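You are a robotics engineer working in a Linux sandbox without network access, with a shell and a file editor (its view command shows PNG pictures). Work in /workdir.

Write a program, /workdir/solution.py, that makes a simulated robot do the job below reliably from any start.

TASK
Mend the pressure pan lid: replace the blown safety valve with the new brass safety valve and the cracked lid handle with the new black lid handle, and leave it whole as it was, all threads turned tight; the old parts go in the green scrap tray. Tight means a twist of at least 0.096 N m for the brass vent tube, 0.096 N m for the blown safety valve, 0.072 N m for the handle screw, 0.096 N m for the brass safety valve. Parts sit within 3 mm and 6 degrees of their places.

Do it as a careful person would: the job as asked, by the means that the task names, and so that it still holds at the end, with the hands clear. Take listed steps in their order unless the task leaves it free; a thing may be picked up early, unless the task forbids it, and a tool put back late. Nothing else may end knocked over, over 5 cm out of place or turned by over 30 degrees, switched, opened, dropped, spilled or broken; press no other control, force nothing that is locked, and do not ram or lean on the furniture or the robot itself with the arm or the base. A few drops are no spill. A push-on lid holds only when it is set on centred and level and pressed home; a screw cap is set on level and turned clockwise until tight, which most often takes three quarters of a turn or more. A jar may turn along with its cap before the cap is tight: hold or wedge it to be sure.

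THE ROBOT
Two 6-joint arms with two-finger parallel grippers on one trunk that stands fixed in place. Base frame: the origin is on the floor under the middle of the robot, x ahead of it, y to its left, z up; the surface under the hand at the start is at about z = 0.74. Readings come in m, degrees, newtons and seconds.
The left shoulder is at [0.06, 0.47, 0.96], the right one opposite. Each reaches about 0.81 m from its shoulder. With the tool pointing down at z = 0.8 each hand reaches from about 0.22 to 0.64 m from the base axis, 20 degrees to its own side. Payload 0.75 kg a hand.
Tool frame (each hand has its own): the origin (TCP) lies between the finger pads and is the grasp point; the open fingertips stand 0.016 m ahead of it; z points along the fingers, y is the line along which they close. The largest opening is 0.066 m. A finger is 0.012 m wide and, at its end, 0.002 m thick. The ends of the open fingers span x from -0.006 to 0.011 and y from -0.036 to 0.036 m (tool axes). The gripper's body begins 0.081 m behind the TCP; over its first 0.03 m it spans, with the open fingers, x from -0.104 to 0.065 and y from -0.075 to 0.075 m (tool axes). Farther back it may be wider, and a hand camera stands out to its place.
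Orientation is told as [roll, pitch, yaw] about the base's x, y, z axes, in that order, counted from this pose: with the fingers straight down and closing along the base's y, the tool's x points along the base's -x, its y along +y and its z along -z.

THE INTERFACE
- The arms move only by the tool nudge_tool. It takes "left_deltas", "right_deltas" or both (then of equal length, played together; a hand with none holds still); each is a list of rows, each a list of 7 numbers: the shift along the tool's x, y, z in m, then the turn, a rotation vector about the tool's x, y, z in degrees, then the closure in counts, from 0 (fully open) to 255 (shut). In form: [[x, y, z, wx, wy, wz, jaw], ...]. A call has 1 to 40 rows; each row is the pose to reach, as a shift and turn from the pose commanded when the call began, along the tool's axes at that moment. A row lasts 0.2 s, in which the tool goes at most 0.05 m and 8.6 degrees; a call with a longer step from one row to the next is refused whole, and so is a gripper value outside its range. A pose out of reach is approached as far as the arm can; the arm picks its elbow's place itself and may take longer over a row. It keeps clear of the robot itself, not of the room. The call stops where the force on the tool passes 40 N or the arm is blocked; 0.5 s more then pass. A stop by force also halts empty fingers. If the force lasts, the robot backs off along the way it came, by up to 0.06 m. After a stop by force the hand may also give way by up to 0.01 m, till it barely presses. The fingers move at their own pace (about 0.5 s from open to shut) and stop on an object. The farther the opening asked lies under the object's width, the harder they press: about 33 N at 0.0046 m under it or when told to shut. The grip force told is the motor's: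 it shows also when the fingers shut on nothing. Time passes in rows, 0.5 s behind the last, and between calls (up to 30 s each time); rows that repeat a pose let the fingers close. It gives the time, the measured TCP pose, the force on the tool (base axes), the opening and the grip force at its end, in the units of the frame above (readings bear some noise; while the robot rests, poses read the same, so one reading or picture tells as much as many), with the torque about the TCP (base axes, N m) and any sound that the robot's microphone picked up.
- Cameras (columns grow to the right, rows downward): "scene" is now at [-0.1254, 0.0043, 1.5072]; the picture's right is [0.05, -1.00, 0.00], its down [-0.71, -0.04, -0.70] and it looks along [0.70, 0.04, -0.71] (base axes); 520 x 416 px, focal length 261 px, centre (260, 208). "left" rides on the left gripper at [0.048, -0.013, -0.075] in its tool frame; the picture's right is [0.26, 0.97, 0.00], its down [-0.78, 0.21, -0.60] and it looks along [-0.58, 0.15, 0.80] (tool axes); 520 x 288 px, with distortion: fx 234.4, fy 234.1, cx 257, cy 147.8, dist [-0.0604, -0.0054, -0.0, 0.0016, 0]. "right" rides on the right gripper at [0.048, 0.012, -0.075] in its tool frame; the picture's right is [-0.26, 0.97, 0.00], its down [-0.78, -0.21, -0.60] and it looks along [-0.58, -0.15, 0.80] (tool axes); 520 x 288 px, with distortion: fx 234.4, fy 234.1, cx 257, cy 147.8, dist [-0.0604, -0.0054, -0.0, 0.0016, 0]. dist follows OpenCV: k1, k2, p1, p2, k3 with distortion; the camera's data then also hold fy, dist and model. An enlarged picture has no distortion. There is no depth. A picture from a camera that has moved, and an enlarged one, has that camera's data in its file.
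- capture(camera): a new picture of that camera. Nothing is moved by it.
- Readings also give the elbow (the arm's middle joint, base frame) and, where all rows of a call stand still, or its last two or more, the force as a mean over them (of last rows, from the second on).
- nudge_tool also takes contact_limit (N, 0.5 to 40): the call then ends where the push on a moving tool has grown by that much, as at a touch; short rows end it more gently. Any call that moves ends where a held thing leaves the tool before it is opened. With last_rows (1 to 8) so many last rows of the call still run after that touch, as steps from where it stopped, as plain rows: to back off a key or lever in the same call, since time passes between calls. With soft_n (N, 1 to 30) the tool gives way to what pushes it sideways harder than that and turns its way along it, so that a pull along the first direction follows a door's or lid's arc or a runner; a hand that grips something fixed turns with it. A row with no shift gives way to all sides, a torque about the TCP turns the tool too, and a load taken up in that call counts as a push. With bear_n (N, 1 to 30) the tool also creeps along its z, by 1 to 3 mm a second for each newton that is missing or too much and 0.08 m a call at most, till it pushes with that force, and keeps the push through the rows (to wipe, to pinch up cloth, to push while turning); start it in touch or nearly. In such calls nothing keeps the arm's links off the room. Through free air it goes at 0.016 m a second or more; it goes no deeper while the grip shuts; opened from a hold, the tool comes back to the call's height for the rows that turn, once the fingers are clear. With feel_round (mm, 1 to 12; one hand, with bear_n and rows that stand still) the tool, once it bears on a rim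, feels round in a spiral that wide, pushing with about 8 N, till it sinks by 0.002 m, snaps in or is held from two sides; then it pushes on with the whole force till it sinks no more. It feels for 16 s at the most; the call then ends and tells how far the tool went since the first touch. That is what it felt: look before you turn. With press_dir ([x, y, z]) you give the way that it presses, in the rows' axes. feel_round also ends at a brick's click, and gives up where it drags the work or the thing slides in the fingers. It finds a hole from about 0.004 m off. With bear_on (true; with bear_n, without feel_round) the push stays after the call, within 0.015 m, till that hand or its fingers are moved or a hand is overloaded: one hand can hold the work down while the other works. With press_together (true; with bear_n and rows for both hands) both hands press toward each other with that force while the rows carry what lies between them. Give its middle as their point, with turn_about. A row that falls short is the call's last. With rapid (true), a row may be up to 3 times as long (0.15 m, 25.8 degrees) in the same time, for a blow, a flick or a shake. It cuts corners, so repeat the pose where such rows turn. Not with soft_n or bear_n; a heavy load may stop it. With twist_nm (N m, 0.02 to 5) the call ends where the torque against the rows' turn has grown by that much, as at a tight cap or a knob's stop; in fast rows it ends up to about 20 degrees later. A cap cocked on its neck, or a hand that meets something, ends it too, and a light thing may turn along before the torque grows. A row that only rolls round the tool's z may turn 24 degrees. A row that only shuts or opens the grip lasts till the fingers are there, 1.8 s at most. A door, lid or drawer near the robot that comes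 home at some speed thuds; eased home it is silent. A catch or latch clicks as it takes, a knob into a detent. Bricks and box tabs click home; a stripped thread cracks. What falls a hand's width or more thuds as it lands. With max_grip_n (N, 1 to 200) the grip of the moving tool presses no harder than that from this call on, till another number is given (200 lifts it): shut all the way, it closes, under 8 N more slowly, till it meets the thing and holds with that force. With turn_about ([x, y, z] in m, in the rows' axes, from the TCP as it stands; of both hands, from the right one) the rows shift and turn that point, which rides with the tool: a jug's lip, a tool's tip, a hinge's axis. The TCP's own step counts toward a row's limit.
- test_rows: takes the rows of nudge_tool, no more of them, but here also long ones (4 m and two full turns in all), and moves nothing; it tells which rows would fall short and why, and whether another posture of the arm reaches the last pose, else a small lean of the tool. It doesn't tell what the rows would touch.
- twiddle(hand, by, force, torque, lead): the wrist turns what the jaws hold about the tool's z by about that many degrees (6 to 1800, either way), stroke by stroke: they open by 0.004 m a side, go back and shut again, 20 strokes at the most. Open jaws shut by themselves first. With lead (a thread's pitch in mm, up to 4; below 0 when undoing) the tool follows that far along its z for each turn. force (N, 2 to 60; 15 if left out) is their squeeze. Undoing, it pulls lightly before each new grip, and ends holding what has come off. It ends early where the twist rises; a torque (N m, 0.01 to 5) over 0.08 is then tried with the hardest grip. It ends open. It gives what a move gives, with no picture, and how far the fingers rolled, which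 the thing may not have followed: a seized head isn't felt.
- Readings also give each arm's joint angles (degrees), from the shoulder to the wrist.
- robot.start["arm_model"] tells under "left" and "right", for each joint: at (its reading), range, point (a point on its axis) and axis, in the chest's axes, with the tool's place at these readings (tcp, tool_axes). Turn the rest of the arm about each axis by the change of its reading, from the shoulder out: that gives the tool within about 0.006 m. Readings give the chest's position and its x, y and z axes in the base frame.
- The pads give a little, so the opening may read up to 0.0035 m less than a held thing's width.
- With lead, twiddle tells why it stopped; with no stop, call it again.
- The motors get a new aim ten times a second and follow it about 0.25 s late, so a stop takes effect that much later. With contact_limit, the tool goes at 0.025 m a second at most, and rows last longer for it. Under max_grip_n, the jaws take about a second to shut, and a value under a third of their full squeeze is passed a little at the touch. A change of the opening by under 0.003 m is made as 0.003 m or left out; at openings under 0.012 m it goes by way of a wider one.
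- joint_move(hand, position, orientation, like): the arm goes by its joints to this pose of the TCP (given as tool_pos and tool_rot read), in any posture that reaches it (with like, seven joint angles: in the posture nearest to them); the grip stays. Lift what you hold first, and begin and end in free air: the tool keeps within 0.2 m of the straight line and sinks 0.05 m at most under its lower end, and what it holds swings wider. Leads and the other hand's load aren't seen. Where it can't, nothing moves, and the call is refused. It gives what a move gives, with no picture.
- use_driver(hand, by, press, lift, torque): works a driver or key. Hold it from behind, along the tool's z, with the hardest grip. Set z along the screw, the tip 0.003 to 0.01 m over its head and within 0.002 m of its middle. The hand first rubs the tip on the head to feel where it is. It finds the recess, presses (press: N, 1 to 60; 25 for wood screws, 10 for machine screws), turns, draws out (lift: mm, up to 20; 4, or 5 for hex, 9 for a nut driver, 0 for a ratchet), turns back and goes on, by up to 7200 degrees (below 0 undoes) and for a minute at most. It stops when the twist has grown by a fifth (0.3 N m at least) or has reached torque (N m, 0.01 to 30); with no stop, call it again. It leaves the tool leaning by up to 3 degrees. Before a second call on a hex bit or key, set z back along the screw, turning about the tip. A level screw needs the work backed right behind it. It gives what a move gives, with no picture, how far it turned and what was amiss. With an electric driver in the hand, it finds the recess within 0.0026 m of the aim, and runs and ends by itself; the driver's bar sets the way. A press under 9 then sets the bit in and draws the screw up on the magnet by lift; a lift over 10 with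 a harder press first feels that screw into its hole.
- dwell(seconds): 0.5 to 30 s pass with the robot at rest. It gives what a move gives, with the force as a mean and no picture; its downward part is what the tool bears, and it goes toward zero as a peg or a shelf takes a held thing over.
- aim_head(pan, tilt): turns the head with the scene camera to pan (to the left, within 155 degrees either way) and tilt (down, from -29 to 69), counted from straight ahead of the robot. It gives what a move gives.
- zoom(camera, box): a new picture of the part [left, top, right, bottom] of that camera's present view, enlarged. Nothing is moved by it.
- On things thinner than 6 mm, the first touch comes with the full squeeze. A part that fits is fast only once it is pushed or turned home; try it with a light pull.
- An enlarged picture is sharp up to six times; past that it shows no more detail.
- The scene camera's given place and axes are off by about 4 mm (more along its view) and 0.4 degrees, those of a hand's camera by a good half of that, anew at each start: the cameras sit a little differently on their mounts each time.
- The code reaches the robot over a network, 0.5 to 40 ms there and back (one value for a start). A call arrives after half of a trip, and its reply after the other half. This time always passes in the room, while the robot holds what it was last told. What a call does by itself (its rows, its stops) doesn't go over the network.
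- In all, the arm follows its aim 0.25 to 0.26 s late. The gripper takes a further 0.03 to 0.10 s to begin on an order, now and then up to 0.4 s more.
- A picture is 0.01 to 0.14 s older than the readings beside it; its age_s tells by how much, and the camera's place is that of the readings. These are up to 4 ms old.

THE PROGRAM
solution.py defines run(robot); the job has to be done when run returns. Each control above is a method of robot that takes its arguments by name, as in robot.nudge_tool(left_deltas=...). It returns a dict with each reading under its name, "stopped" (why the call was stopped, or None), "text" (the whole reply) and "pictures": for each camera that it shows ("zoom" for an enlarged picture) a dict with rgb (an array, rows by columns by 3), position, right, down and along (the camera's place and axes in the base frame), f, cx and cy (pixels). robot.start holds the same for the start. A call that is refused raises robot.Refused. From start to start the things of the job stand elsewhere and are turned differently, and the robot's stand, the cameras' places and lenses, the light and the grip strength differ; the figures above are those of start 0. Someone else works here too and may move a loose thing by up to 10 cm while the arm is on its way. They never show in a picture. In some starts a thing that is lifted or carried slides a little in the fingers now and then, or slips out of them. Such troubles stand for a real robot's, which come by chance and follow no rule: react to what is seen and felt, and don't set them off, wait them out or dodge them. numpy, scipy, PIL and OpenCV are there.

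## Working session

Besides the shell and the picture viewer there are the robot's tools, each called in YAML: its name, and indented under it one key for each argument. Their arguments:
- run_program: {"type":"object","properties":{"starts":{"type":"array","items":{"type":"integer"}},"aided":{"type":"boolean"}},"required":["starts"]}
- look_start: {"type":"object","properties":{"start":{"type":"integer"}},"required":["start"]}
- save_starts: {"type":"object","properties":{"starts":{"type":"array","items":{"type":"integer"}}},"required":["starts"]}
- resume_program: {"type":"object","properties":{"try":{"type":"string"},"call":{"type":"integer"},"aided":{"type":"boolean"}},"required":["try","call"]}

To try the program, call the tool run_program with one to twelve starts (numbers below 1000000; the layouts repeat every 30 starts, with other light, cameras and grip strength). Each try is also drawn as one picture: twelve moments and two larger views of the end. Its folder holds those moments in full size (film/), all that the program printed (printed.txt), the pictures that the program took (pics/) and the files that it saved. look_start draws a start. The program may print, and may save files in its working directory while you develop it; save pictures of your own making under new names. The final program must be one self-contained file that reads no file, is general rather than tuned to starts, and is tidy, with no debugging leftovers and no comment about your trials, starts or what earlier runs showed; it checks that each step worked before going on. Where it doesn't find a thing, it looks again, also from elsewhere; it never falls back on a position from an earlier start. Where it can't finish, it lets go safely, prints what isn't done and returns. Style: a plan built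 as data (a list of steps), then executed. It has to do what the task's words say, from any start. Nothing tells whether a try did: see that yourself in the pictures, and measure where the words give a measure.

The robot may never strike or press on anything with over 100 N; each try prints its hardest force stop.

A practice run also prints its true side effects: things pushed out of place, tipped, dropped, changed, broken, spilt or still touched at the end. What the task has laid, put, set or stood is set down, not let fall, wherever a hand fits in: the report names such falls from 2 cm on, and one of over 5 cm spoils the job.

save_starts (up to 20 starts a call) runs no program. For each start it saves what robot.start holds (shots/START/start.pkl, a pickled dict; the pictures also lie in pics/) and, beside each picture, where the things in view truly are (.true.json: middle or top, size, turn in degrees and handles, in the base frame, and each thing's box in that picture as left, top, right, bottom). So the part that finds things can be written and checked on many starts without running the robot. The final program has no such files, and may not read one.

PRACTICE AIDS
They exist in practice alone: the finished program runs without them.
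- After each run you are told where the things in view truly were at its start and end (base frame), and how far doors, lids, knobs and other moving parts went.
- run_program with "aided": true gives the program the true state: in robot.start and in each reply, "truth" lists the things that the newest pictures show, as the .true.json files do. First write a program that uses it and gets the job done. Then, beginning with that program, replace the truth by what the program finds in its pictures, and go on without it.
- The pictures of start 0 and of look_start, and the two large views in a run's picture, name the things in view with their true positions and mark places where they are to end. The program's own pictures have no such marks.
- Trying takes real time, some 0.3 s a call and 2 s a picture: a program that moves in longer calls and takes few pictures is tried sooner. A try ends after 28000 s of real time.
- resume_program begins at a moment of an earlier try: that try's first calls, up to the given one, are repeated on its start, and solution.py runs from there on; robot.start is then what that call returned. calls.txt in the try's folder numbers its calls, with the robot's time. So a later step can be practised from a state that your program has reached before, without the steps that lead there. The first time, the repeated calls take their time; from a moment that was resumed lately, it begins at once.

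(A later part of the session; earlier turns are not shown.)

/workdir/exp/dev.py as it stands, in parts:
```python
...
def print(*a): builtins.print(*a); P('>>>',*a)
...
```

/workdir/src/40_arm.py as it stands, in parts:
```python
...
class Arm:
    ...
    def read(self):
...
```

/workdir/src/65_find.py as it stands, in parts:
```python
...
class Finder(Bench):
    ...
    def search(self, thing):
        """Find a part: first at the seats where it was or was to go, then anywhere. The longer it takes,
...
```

```bash
cd /workdir && sed -n 1400,1462p runs/041_start103/log.txt | cut -c1-230; echo ------; sed -n 980,1040p runs/041_start102/log.txt | cut -c1-230
```

```text
#1521   refit l inner screw 0.98 n150 w0 moved [ -0.4   1.3  -1.  -10.7   0.4   0. ] on left [ 2.   0.6 13. ] y150 t10 TRUE 382 423 780 y-84 t11
#1521  PUT left inner screw lid [86.   0.  56.8] 180 cost 5.4 lean 10 open 24 q [56. 36. 87.  2. 45. 77.]
#1524    travel l 3 to [343.9  40.4 843.3] miss [-1.6 -0.1 -0.1 -0.3 -0.3 -0.5]
#1526   sight l lid 0.86 n1080 w0 [ 0.5 -1.8 -0.1 -0.1  0.1 -0.2] offs [-0.2  0.1 -0.7 -0.1  1.9  2.7] at 392 110 y-125.8 TRUE 387 101 760 y-126 t0 3.0s
#1527   refit l inner screw 0.93 n162 w0 moved [ 0.2 -0.  -0.4  0.2 -0.2  0. ] on left [ 2.3  0.6 12.6] y150 t0 TRUE 346 41 837 y-26 t0
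#1528    travel l 1 to [343.9  40.6 829.9] miss [-3.4  0.6 -0.5  0.4  0.4  0.1]
#1533     settle 4 [ 0.5 -1.7  0.2 -0.4  0.3 -0.1]
#1535   sight l lid 0.85 n950 w0 [-0.1  0.1  0.1 -0.  -0.   0.1] offs [-0.1  0.1 -0.7 -0.1  1.9  2.7] at 392 111 y-125.7 TRUE 387 101 760 y-126 t0 1.0s
#1535   refit l inner screw 0.86 n242 w0 moved [ 0.2 -0.1 -0.6  0.2 -0.2  0. ] on left [ 2.5  0.5 12. ] y150 t0 TRUE 342 43 806 y-27 t1
#1542     line_up 7 [-0.1  1.1 -5.6  0.4  0.9  0.3]
#1543     sink 1 left -0.5 xyz [339.7  42.  789.5] F [-2.5  3.3  1. ]
#1543   sunk to 9.5 aside [-1.7  1.3] holes [[0.2, 0.1], [-0.2, -0.5]]
#1547     line_up 4 [-0.4  0.1 -1.1 -0.   0.8 -0.2]
#1549     sink 2 left 1.0 xyz [341.   40.9 788.6] F [0.  0.2 0.7]
#1549   sunk to 8.5 aside [-0.4  0.2] holes [[0.2, 0.1], [-0.2, -0.5]]
#1550     plumb off 1.4 F [0.8 0.9 3.4]
#1554     line_up 4 [-1.   1.3 -3.8  0.   0.9  0.2]
#1556     sink 2 left 3.0 xyz [343.2  40.4 782.5] F [-3.4  4.9  8. ]
#1556   sunk to 2.5 aside [ 1.7 -0.3] holes [[0.2, 0.1], [-0.2, -0.5]]
#1557     plumb off -1.9 F [ 3.5 -4.8 -4.3]
#1558     plumb off -1.3 F [ 3.5 -4.6 -5.2]
#1559     plumb off -1.1 F [ 3.5 -4.1 -4.5]
#1561     line_up 2 [-0.1  0.4 -1.4 -0.2  0.7 -0.1]
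#1563     sink 2 left 2.2 xyz [341.1  40.6 781.7] F [-1.7  1.6  7.6]
#1563   sunk to 1.7 aside [-0.3 -0.2] holes [[0.2, 0.1], [-0.2, -0.5]]
#1564     plumb off -1.3 F [ 4.3 -6.8 -5. ]
#1565     plumb off -0.5 F [ 5.7 -9.4 -3.8]
#1567     line_up 2 [-0.2  0.5 -2.3  0.1  1.2  0.1]
#1569     sink 2 left 2.1 xyz [342.6  40.9 781.6] F [-3.5  5.9  3. ]
#1569   sunk to 1.6 aside [1.2 0.1] holes [[0.2, 0.1], [-0.2, -0.5]]
#1570     plumb off -0.3 F [ 1.1 -2.  -5.1]
#1576     line_up 6 [-0.5  0.5 -2.4 -0.1  0.8 -0. ]
#1578     sink 2 left 2.4 xyz [340.5  41.  781.9] F [-2.9  6.1  4.2]
#1578   sunk to 1.9 aside [-1.   0.2] holes [[0.2, 0.1], [-0.2, -0.5]]
#1579     plumb off -2.7 F [ 3.4 -4.1 -4.7]
#1580     plumb off 0.2 F [ 2.1 -4.3 -4.1]
#1587     line_up 7 [-1.2  1.1 -3.7  0.8  0.9  0.2]
#1589     sink 2 left 2.0 xyz [342.1  39.7 781.5] F [-1.3  2.8  2.4]
#1589   sunk to 1.5 aside [ 0.6 -1.1] holes [[0.2, 0.1], [-0.2, -0.5]]
#1590     plumb off -0.7 F [ 4.6 -6.5 -4.8]
#1591     line_up 1 [-0.1  0.6 -1.4  0.5  0.4  0.1]
#1593     sink 2 left 2.6 xyz [340.1  42.8 782.1] F [-1.   1.3  3.3]
#1593   sunk to 2.1 aside [-1.3  2. ] holes [[0.2, 0.1], [-0.2, -0.5]]
#1593   PLUGGED inner screw 64 2.1
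#1594     bear 2 xyz [342.9  42.8 796.3] F [ 2.5 -3.7 -0.5]
#1595 STOPPED stopped in row 1 (left hand): the force on the tool passed its limit at 40 N (the readings are from after the stop); the commanded pose is now the measured one
#1595 SOUND ['heard: thud, thud, thud']
#1595     grip l 0.0235 23.9 0.2
#1596 SOUND ['heard: thud, thud, thud']
#1596     plumb off -13.4 F [ 4.2 -4.5 -3.9]
#1598   sight l lid 0.50 n893 w1 [17.8 -6.5  0.2  0.   0.1 -8.7] offs [-0.2  0.2 -0.7  0.   1.9  2.7] at 386 92 y-134.3 TRUE 380 84 760 y-135 t0 8.3s
#1598   refit l inner screw 0.41 n173 w1 moved [ 0. -0. -0.  0. -0.  0.] on lid [86.   0.  56.9] y-179 t0 TRUE 365 -111 743 y-176 t82
#1598 >>> Setback in 'stand the inner screw in its hole': the inner screw is not where it was
#1599     bear 0 xyz [340.4  44.5 805.9] F [ 0.2 -0.9  1.8]
#1600     grip l None 23.9 0.1
#1601     plumb off -2.2 F [  6.8 -10.   -2.7]
#1601 SEARCH inner screw [([365.0, -111.0, 743.0], 82)]
#1603    travel l 2 to [325.9  30.1 854.2] miss [-0.1 -1.9  2.8 -0.1 -0.4 -0.3]
#1605   sight l lid 0.45 n1213 w1 [ 1.1 -6.7  0.4 -0.  -0.  -4.4] offs [-0.2  0.2 -0.6 -0.   1.9  2.8] at 385 91 y-138.6 TRUE 380 84 760 y-135 t0 8.3s
#1605   refit l inner screw 0.58 n239 w0 moved [-0.  -0.5 -0.1 -0.4  0.   0.1] on lid [86.  -0.5 56.8] y-179 t0 TRUE 365 -111 743 y-176 t82
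#1605   is_at inner screw lid True
#1605 FOUND inner screw lid [320.1  34.6 791.3] t0
#1605 STEP 16 stand the inner screw in its hole t 2467.4 real 5527
------
#1226   sight l lid 0.83 n961 w0 [ 2.6  0.3  0.6  0.1 -0.3  0.4] offs [-1.7 -0.  -0.3  7.6  2.1  0.4] at 462 149 y-119.0 TRUE 468 150 760 y-118 t0 3.2s
#1227   refit l inner screw 0.95 n150 w0 moved [ 0.  -0.1 -0.1 -0.1 -0.4  0. ] on left [ 3.8  0.1 12.7] y-119 t0 TRUE 433 88 835 y65 t1
#1228    travel l 1 to [421.   70.4 828. ] miss [-0.  -0.6  0.5 -0.1 -0.1  0.1]
#1231     settle 2 [-0.3  0.5 -0.2  0.2  0.4  0. ]
#1233   sight l lid 0.82 n1144 w0 [-0.5  0.1  0.4  0.  -0.  -0. ] offs [-1.6  0.  -0.3  7.6  2.1  0.4] at 463 150 y-119.0 TRUE 468 150 760 y-118 t0 2.0s
#1233   refit l inner screw 0.93 n227 w0 moved [ 0.   0.1  0.1 -0.2  0.3  0. ] on left [ 3.8  0.1 12.7] y-119 t0 TRUE 432 84 806 y65 t1
#1236     line_up 3 [-0.5  1.  -3.5 -0.1  0.7  0.1]
#1238     sink 2 left 0.9 xyz [420.6  73.3 789.2] F [ 0.5 -0.4  2.5]
#1238   sunk to 10.9 aside [-0.3 -1.1] holes [[-0.1, 0.7], [0.1, -0.3]]
#1245     line_up 7 [ 0.6 -0.4 -2.1 -0.6  0.5  0. ]
#1247     sink 2 left 0.0 xyz [420.7  75.1 785.8] F [-3.2  4.3  2.1]
#1247   sunk to 7.5 aside [-0.1  0.8] holes [[-0.1, 0.7], [0.1, -0.3]]
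#1248     plumb off 0.4 F [-2.3  1.6  2.7]
#1250     line_up 2 [-0.5  0.6 -1.9 -0.2  0.8 -0.1]
#1252     sink 2 left 2.1 xyz [420.8  73.4 779.9] F [-3.9  4.2  1.8]
#1252   sunk to 1.6 aside [-0.1 -1. ] holes [[-0.1, 0.7], [0.1, -0.3]]
#1253     plumb off -1.6 F [ 3.9 -4.7 -4.1]
#1254     plumb off -0.7 F [ 0.7 -1.9 -3.6]
#1258     line_up 4 [-0.1  0.3 -1.8 -0.2  1.1 -0.2]
#1260     sink 2 left 2.1 xyz [420.3  74.7 779.9] F [ 0.3 -1.7  5.8]
#1260   sunk to 1.6 aside [-0.6  0.3] holes [[-0.1, 0.7], [0.1, -0.3]]
#1261     plumb off -0.8 F [  7.6 -10.5  -3.5]
#1263     line_up 2 [ 0.2 -0.1  0.4 -0.3  1.9  0.1]
#1265     sink 2 left 2.0 xyz [420.9  74.8 779.8] F [-2.5  1.4  4.8]
#1265   sunk to 1.5 aside [0.1 0.4] holes [[-0.1, 0.7], [0.1, -0.3]]
#1266     plumb off -2.6 F [ 4.  -5.8 -5.5]
#1267     plumb off -2.0 F [-0.3  0.9 -4.5]
#1268     plumb off -1.8 F [ 2.4 -4.6 -4.6]
#1275     line_up 7 [ 0.   0.1 -0.1 -0.6  2.  -0. ]
#1277     sink 2 left 2.2 xyz [420.4  75.7 780. ] F [-4.9  6.9  4. ]
#1277   sunk to 1.7 aside [-0.5  1.3] holes [[-0.1, 0.7], [0.1, -0.3]]
#1278     plumb off -3.0 F [ 3.7 -4.5 -4.9]
#1279     plumb off -0.8 F [ 6.4 -8.1 -4.1]
#1286     line_up 7 [-0.9 -0.1 -1.6 -0.4  2.6  0.2]
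#1288     sink 2 left 2.0 xyz [421.8  73.9 779.8] F [0.1 0.1 6.2]
#1288   sunk to 1.5 aside [ 1.  -0.4] holes [[-0.1, 0.7], [0.1, -0.3]]
#1289     plumb off -3.4 F [ 4.  -4.9 -4.3]
#1290     plumb off -0.9 F [ 5.9 -6.6 -4. ]
#1297     line_up 7 [-0.2  0.3  0.1 -0.2  3.2  0. ]
#1299     sink 2 left 1.9 xyz [421.   75.5 779.7] F [0.9 0.  4.9]
#1299   sunk to 1.4 aside [0.2 1.2] holes [[-0.1, 0.7], [0.1, -0.3]]
#1299   PLUGGED inner screw 70 1.4
#1300     bear 2 xyz [420.4  71.7 794.5] F [ 2.8 -3.6  1.6]
#1301     grip l 0.0233 23.7 0.1
#1302     plumb off -2.4 F [ 4.4 -6.  -3.6]
#1304   sight l lid 0.81 n1023 w0 [ 0.1 -1.2 -0.6 -0.1  0.  -0.5] offs [-1.6 -0.  -0.3  7.6  2.1  0.4] at 462 150 y-119.4 TRUE 468 150 760 y-119 t0 1.5s
#1304   refit l inner screw 0.33 n235 w0 moved [ 0.  0. -0.  0. -0. -0.] on lid [86.6 -0.8 56.9] y-30 t3 TRUE 435 92 797 y-25 t55
#1304 >>> Setback in 'stand the inner screw in its hole': the inner screw is not where it was
#1305     bear 0 xyz [419.2  72.2 810.9] F [ 1.2 -1.4 -0.4]
#1306     grip l None 23.7 0.0
#1307     plumb off -0.9 F [ 2.8 -3.2 -4.2]
#1307 SEARCH inner screw [([435.0, 92.0, 797.0], 55)]
#1309    travel l 2 to [410.7  83.9 850.8] miss [0.1 0.4 0.5 0.1 0.  0. ]
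#1311   sight l lid 0.74 n1465 w0 [-0.5  0.5 -1.2 -0.1  0.   0. ] offs [-1.5 -0.2 -0.2  7.5  2.   0.4] at 463 149 y-119.5 TRUE 468 150 760 y-119 t0 3.0s
#1311   refit l inner screw 0.38 n228 w0 moved [-0.  0. -0. -0. -0.  0.] on lid [86.6 -0.8 56.9] y-30 t3 TRUE 435 92 797 y-25 t55
#1311   is_at inner screw lid False
#1314    travel l 2 to [ 280.1  549.9 1064. ] miss [ 0.1 -2.2 -1.6  0.3  0.8 -0.1]
#1322   guesses 1317 [419.6  74.4] 1.12@370,121 1.02@428,90 0.90@417,91
#1322   guesses 1318 [ 419.6 -125.6] 0.94@337,-55 0.90@331,-192 0.84@331,-180
#1322   guesses 1319 [419.6 274.4] 0.99@371,185 0.92@376,197 0.83@483,175
#1322   guesses 1320 [619.6  74.4] 1.12@472,157 0.87@508,155 0.82@471,149
```

```bash
cd /workdir && cat > /tmp/w/studs.py <<'E'
import re,glob
for f in sorted(glob.glob('runs/03[89]_*/log.txt')+glob.glob('runs/04[01]_*/log.txt')):
    L=open(f).read().split('\n'); step=None; seq=[]
    for i,l in enumerate(L):
        m=re.search(r'STEP (\d+)',l)
        if m: step=int(m.group(1))
        m=re.search(r'sunk to (\S+) aside',l)
        if m and step in (16,17,18,19,20,21,22): seq.append(m.group(1))
        if 'PLUGGED' in l and step and step>=16 and 'screw' in l:
            nxt=[x for x in L[i+1:i+12] if 'refit' in x or '>>>' in x]
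            print(f[5:-8],step,' '.join(seq),'|',' || '.join(x[:130] for x in nxt[:1]), '>>>' if any('>>>' in x for x in nxt) else ''); seq=[]
E
python3 /tmp/w/studs.py | cut -c1-220
```

```text
038_start60 16 10.4 7.7 0.8 | #1164   refit l outer screw 0.78 n230 w0 moved [ 0.4 -0.8  0.   0.7 -0.4  0.1] on lid [110.2  -0.7  56.8] y150 t1 TRUE 373 58 790  
038_start61 16 11.5 6.7 0.7 | #1276   refit l outer screw 0.89 n233 w0 moved [ 0.5 -0.5  0.  -0.1  0.5  0. ] on lid [110.   -0.6  56.8] y-89 t1 TRUE 388 77 790  
038_start62 16 10.1 7.4 0.7 | #1132   refit l outer screw 0.72 n229 w0 moved [ 0.4  0.9 -0.  -0.2 -0.4  0.1] on lid [110.3  -0.2  57.3] y150 t0 TRUE 337 39 790  
038_start64 16 9.0 6.9 2.9 0.6 | #1078   refit l outer screw 0.84 n229 w0 moved [ 0.3 -0.7 -0.   0.3 -0.1  0.2] on lid [110.   -0.7  56.8] y150 t1 TRUE 347 40 790  
038_start67 16 9.6 8.6 3.1 0.7 | #1099   refit l outer screw 0.80 n229 w0 moved [-0.8  0.3  0.1 -0.4 -0.7 -0.1] on lid [109.3   0.2  56.9] y149 t0 TRUE 306 2 790 y 
038_start68 16 10.8 4.8 3.0 3.0 2.6 0.4 | #1342   refit l outer screw 0.83 n225 w0 moved [-0.3 -0.5  0.1 -0.1  0.4 -0.1] on lid [109.9  -0.5  56.9] y0 t1 TRUE 448 118 790 y 
038_start69 16 8.8 7.9 0.8 | #1101   refit l outer screw 0.77 n229 w0 moved [ 0.1  0.3  0.1 -0.2 -1.2 -0. ] on lid [109.9   0.1  56.9] y149 t0 TRUE 408 100 790 
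038_start71 16 11.8 11.1 6.9 2.7 2.8 0.4 | #1101   refit l outer screw 0.81 n216 w0 moved [-0.4  0.   0.1  0.1 -1.   0. ] on lid [109.8  -0.1  57. ] y-149 t0 TRUE 420 68 790 
038_start72 16 14.1 10.9 9.6 13.2 9.6 9.8 13.4 10.3 8.1 2.2 1.6 2.1 2.3 -0.2 | #1328   refit l outer screw 0.79 n233 w0 moved [-0.1 -0.1  0.  -0.   0.2 -0.1] on lid [109.5  -0.2  56.9] y-149 t1 TRUE 416 73 790 
038_start73 16 8.4 8.0 0.5 | #1135   refit l outer screw 0.79 n212 w0 moved [ 0.4 -0.1 -0.  -0.1 -0.   0.1] on lid [110.1  -0.4  56.9] y120 t0 TRUE 348 34 790  
038_start78 16 12.0 10.6 8.2 0.4 | #1176   refit l outer screw 0.82 n232 w0 moved [-0.  -0.7 -0.   1.1 -1.2  0. ] on lid [110.3  -0.4  56.8] y-60 t0 TRUE 337 28 790  
039_start100 16 10.0 7.4 2.5 0.6 | #1072   refit l inner screw 0.82 n228 w0 moved [ 0.7  0.2  0.2 -0.1  0.4  0. ] on lid [86.6  0.1 57. ] y119 t0 TRUE 392 70 790 y-7 
039_start100 17 10.9 8.8 0.2 | #1132   refit l outer screw 0.83 n222 w0 moved [ 0.1  0.7 -0.1  0.1 -0.3  0. ] on lid [110.    0.5  56.7] y149 t0 TRUE 388 47 790  
039_start107 16 11.5 9.3 -0.2 | #1135   refit l inner screw 0.74 n227 w0 moved [ 1.   0.2  0.3 -0.1  0.1  0.1] on lid [86.7  0.  57.1] y59 t0 TRUE 378 70 790 y176 
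039_start107 17 11.8 1.7 | #1249   refit l outer screw 0.77 n228 w0 moved [ 0.1 -0.5 -0.1 -1.  -0.4  0.3] on repair tray [-70.4  -0.3  22. ] y59 t1 TRUE 388  
039_start107 17 12.2 13.4 8.4 7.7 1.0 | #1401   refit l outer screw 0.85 n234 w0 moved [ 0.5 -0.4 -0.1  0.3 -0.3  0. ] on lid [110.5  -0.   56.6] y0 t0 TRUE 370 47 790 y8 
039_start66 16 11.2 8.2 2.6 0.3 | #1060   refit l inner screw 0.87 n229 w0 moved [ 1.3 -0.1  0.3  0.2  0.6 -0.1] on lid [87.1 -0.  57.1] y149 t0 TRUE 365 57 790 y-7 
039_start66 17 13.6 9.6 7.7 2.5 0.3 | #1135   refit l outer screw 0.83 n215 w0 moved [ 0.1 -0.5 -0.1  0.7 -0.2 -0. ] on lid [110.   -1.1  56.5] y149 t0 TRUE 354 37 790  
039_start74 16 10.0 9.6 11.0 11.5 11.9 1.1 | #1507   refit l inner screw 0.80 n228 w0 moved [-1.6 -0.2  0.  -0.7 -1.1  0. ] on repair tray [-70.8   0.2  22. ] y60 t1 TRUE 371  
039_start74 16 13.4 9.8 6.0 0.7 | #1619   refit l inner screw 0.78 n226 w0 moved [-0.3  0.   0.1 -0.5 -0.2  0. ] on lid [85.9  0.1 56.8] y149 t0 TRUE 406 148 790 y- 
039_start74 17 13.8 10.5 7.4 0.7 | #1690   refit l outer screw 0.82 n233 w0 moved [ 0.2  0.1  0.1  0.2 -0.4 -0. ] on lid [110.1   0.3  56.9] y-90 t0 TRUE 399 126 790 
039_start76 16 14.2 13.3 8.8 7.3 -0.1 | #1093   refit l inner screw 0.90 n229 w0 moved [-0.3 -0.1  0.4  0.7 -0.4 -0.1] on lid [85.9  0.3 57.1] y89 t0 TRUE 402 99 790 y-15 
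039_start76 17 11.9 8.7 7.6 0.7 | #1169   refit l outer screw 0.72 n229 w0 moved [-0.5  0.7  0.1 -0.3 -0.9 -0. ] on lid [109.7   0.1  56.9] y119 t0 TRUE 386 78 790  
039_start90 16 11.6 12.2 1.0 | #994   refit l inner screw 0.78 n229 w0 moved [ 0.5  0.9 -0.   0.2  0.4  0. ] on repair tray [-69.6   0.8  22. ] y-59 t0 TRUE 380  
039_start90 16 9.7 6.1 2.7 0.9 | #1098   refit l inner screw 0.93 n230 w0 moved [ 0.6 -0.4  0.  -0.1  0.2 -0. ] on lid [86.8 -0.5 56.8] y0 t0 TRUE 386 90 790 y144  
039_start90 17 10.8 7.1 1.3 1.1 | #1213   refit l outer screw 0.88 n222 w0 moved [ 0.7 -0.3  0.3 -0.6  0.4  0.1] on lid [110.8  -0.3  57.1] y60 t0 TRUE 385 66 790 y 
039_start93 16 9.9 7.9 -0.8 | #1144   refit l inner screw 0.68 n227 w0 moved [ 0.5  0.6  0.1 -0.1  0.1 -0.1] on lid [86.6  0.6 56.9] y119 t0 TRUE 381 93 790 y-8 
039_start93 17 9.5 8.2 -0.2 | #1207   refit l outer screw 0.92 n233 w0 moved [ 1.4  1.3 -0.1 -0.3 -1.1 -0. ] on lid [111.    1.   56.8] y-150 t0 TRUE 388 71 790 
039_start93 17 10.5 8.3 2.0 1.9 0.8 | #1292   refit l outer screw 0.88 n232 w0 moved [-0.4  0.   0.2 -0.3 -0.4  0.1] on lid [109.7  -0.2  56.9] y-150 t0 TRUE 387 72 790 
039_start94 16 9.8 7.8 0.4 | #1118   refit l inner screw 0.83 n228 w0 moved [-0.3  0.2  0.1 -0.2 -0.5  0.1] on lid [85.6  0.3 56.9] y-179 t1 TRUE 368 52 790 y- 
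039_start94 17 13.5 11.3 7.0 2.2 2.1 2.2 2.2 2.1 2.1 | #1245   refit l outer screw 0.80 n230 w0 moved [-1.   0.6  0.2 -0.2 -1.  -0. ] on lid [109.4   1.   56.8] y150 t0 TRUE 359 29 790  
039_start94 17 10.1 8.8 0.6 | #1305   refit l outer screw 0.82 n228 w0 moved [-0.6 -0.7  0.1  0.2 -0.7  0. ] on lid [109.6  -0.6  56.9] y149 t0 TRUE 358 30 790  
040_start61 16 9.6 8.8 1.5 2.2 2.3 -0.2 | #1096   refit l inner screw 0.94 n230 w0 moved [ 0.2  0.8  0.2  0.3 -0.1  0.1] on lid [86.1  0.3 57. ] y120 t0 TRUE 384 63 790 y-1 
040_start61 17 9.8 7.5 -0.1 | #1186   refit l outer screw 0.82 n228 w0 moved [-0.1 -0.5 -0.1  0.2 -0.3 -0. ] on lid [109.7  -0.5  56.8] y-179 t0 TRUE 369 44 790 
040_start64 16 12.2 12.3 1.2 | #1166   refit l inner screw 0.73 n231 w0 moved [-1.3  0.4 -0.1 -0.8  0.   0.1] on repair tray [-71.6   0.4  22. ] y-29 t1 TRUE 445 
040_start64 16 11.7 10.6 8.6 0.3 | #1286   refit l inner screw 0.84 n228 w0 moved [-0.2  0.4  0.  -0.6 -0.6 -0. ] on lid [85.9  0.3 56.8] y90 t0 TRUE 361 47 790 y-11 
040_start64 17 9.2 9.0 1.4 0.6 | #1352   refit l outer screw 0.85 n226 w0 moved [ 0.8 -0.2  0.   0.5 -0.4  0.1] on lid [109.7  -0.6  56.9] y-179 t0 TRUE 348 28 790 
040_start65 16 13.4 10.9 9.2 -0.0 | #1284   refit l inner screw 0.74 n228 w0 moved [ 1.2  0.5  0.1 -0.2  0.1 -0. ] on lid [86.4  0.1 57.2] y120 t1 TRUE 417 135 790 y- 
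040_start65 17 9.0 7.7 0.8 | #1346   refit l outer screw 0.86 n231 w0 moved [-0.7 -0.5  0.   0.5 -0.7  0.1] on lid [109.4  -0.4  56.9] y149 t0 TRUE 416 112 790 
040_start69 16 10.4 8.4 0.7 | #1247   refit l inner screw 0.85 n228 w0 moved [ 0.9 -0.   0.2  0.3  0.1 -0. ] on lid [87.   0.1 57. ] y120 t0 TRUE 389 103 790 y- 
040_start69 17 12.0 14.7 9.0 7.7 3.1 3.0 2.9 0.7 | #1375   refit l outer screw 0.75 n231 w0 moved [-0.2 -0.6  0.2  0.5 -0.9  0. ] on lid [109.7  -0.5  57.1] y179 t0 TRUE 382 80 790  
040_start69 21 11.7 0.0 | #1713   refit l outer screw 0.72 n231 w0 moved [-1.4  0.3 -0.1 -0.3 -0.5 -0.1] on repair tray [-71.6   0.3  21.9] y-60 t0 TRUE 427 >>>
040_start69 21 10.0 7.5 0.4 | #1768   refit l outer screw 0.74 n228 w0 moved [-0.2  0.1 -0.1  0.4 -0.8  0. ] on lid [109.9   0.3  56.8] y90 t0 TRUE 381 77 790 y 
040_start72 16 11.5 0.6 | #1143   refit l inner screw 0.81 n231 w0 moved [-0.4  0.7 -0.1  0.4  0.1 -0. ] on repair tray [-70.6   0.4  22.1] y-119 t0 TRUE 48 
040_start72 16 11.2 11.5 12.2 10.1 7.3 0.4 | #1289   refit l inner screw 0.79 n229 w0 moved [-0.8 -0.3  0.   0.1 -1.6  0.1] on lid [85.5 -0.3 56.8] y90 t0 TRUE 426 82 790 y-16 
040_start72 17 10.2 9.5 9.9 9.8 10.6 7.5 1.6 3.0 2.5 0.3 | #1460   refit l outer screw 0.73 n219 w0 moved [-0.4 -0.2  0.2  0.3 -0.3  0. ] on lid [109.9   0.2  57.1] y179 t1 TRUE 412 62 790  
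040_start79 16 10.5 6.5 0.2 | #1024   refit l inner screw 0.69 n230 w0 moved [ 1.1  1.1  0.2 -0.5  0.1  0. ] on lid [85.9 -0.3 57. ] y120 t1 TRUE 374 75 790 y-8 
040_start79 17 12.1 9.3 8.2 1.0 | #1153   refit l outer screw 0.88 n228 w0 moved [-0.3 -0.8  0.   0.4 -1.4 -0. ] on lid [110.1  -0.7  56.9] y-150 t0 TRUE 373 51 790 
040_start97 16 10.2 8.6 3.0 2.8 2.9 2.8 2.8 2.8 | #1010   refit l inner screw 0.88 n227 w0 moved [ 0.3  0.1  0.3  0.3 -0.4 -0. ] on lid [86.8  0.2 57. ] y89 t1 TRUE 328 30 790 y-14 
040_start97 17 9.7 6.9 -0.1 | #1084   refit l outer screw 0.82 n229 w0 moved [ 1.1  0.  -0.4  0.8 -0.2 -0. ] on lid [110.7  -0.3  57.7] y149 t1 TRUE 313 13 790  
041_start102 16 10.9 7.5 1.6 1.6 1.5 1.7 1.5 1.4 | #1304   refit l inner screw 0.33 n235 w0 moved [ 0.  0. -0.  0. -0. -0.] on lid [86.6 -0.8 56.9] y-30 t3 TRUE 435 92 797 y-25 t55 >>>
041_start103 16 9.5 8.5 2.5 1.7 1.6 1.9 1.5 2.1 | #1598   refit l inner screw 0.41 n173 w1 moved [ 0. -0. -0.  0. -0.  0.] on lid [86.   0.  56.9] y-179 t0 TRUE 365 -111 743 y-176  >>>
041_start105 16 9.7 6.1 0.6 | #1327   refit l inner screw 0.87 n228 w0 moved [-0.4 -0.6  0.1 -0.3 -1.2  0.1] on lid [85.8 -0.3 56.8] y120 t0 TRUE 457 133 790 y- >>>
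041_start106 16 13.3 10.6 6.4 0.7 | #1343   refit l inner screw 0.84 n228 w0 moved [ 0.1 -0.2  0.2  0.3  0.2  0. ] on lid [86.1 -0.  57. ] y90 t0 TRUE 396 97 790 y-16 >>>
041_start95 16 9.7 7.3 -0.1 | #1261   refit l inner screw 0.77 n229 w0 moved [ 0.6  0.2  0.2 -0.1  0.3 -0. ] on lid [86.5  0.3 57. ] y119 t0 TRUE 421 129 790 y- >>>
041_start96 16 11.4 8.0 -0.1 | #1251   refit l inner screw 0.73 n227 w0 moved [ 0.5  0.3  0.2 -0.5  0.4 -0. ] on lid [86.1  0.4 56.9] y89 t1 TRUE 369 53 790 y140 >>>
041_start99 16 13.4 10.6 8.4 0.2 | #1232   refit l inner screw 0.86 n228 w0 moved [ 0.1  0.1  0.2  0.4 -0.2 -0. ] on lid [86.4  0.  57. ] y89 t1 TRUE 399 100 790 y-7 >>>
```

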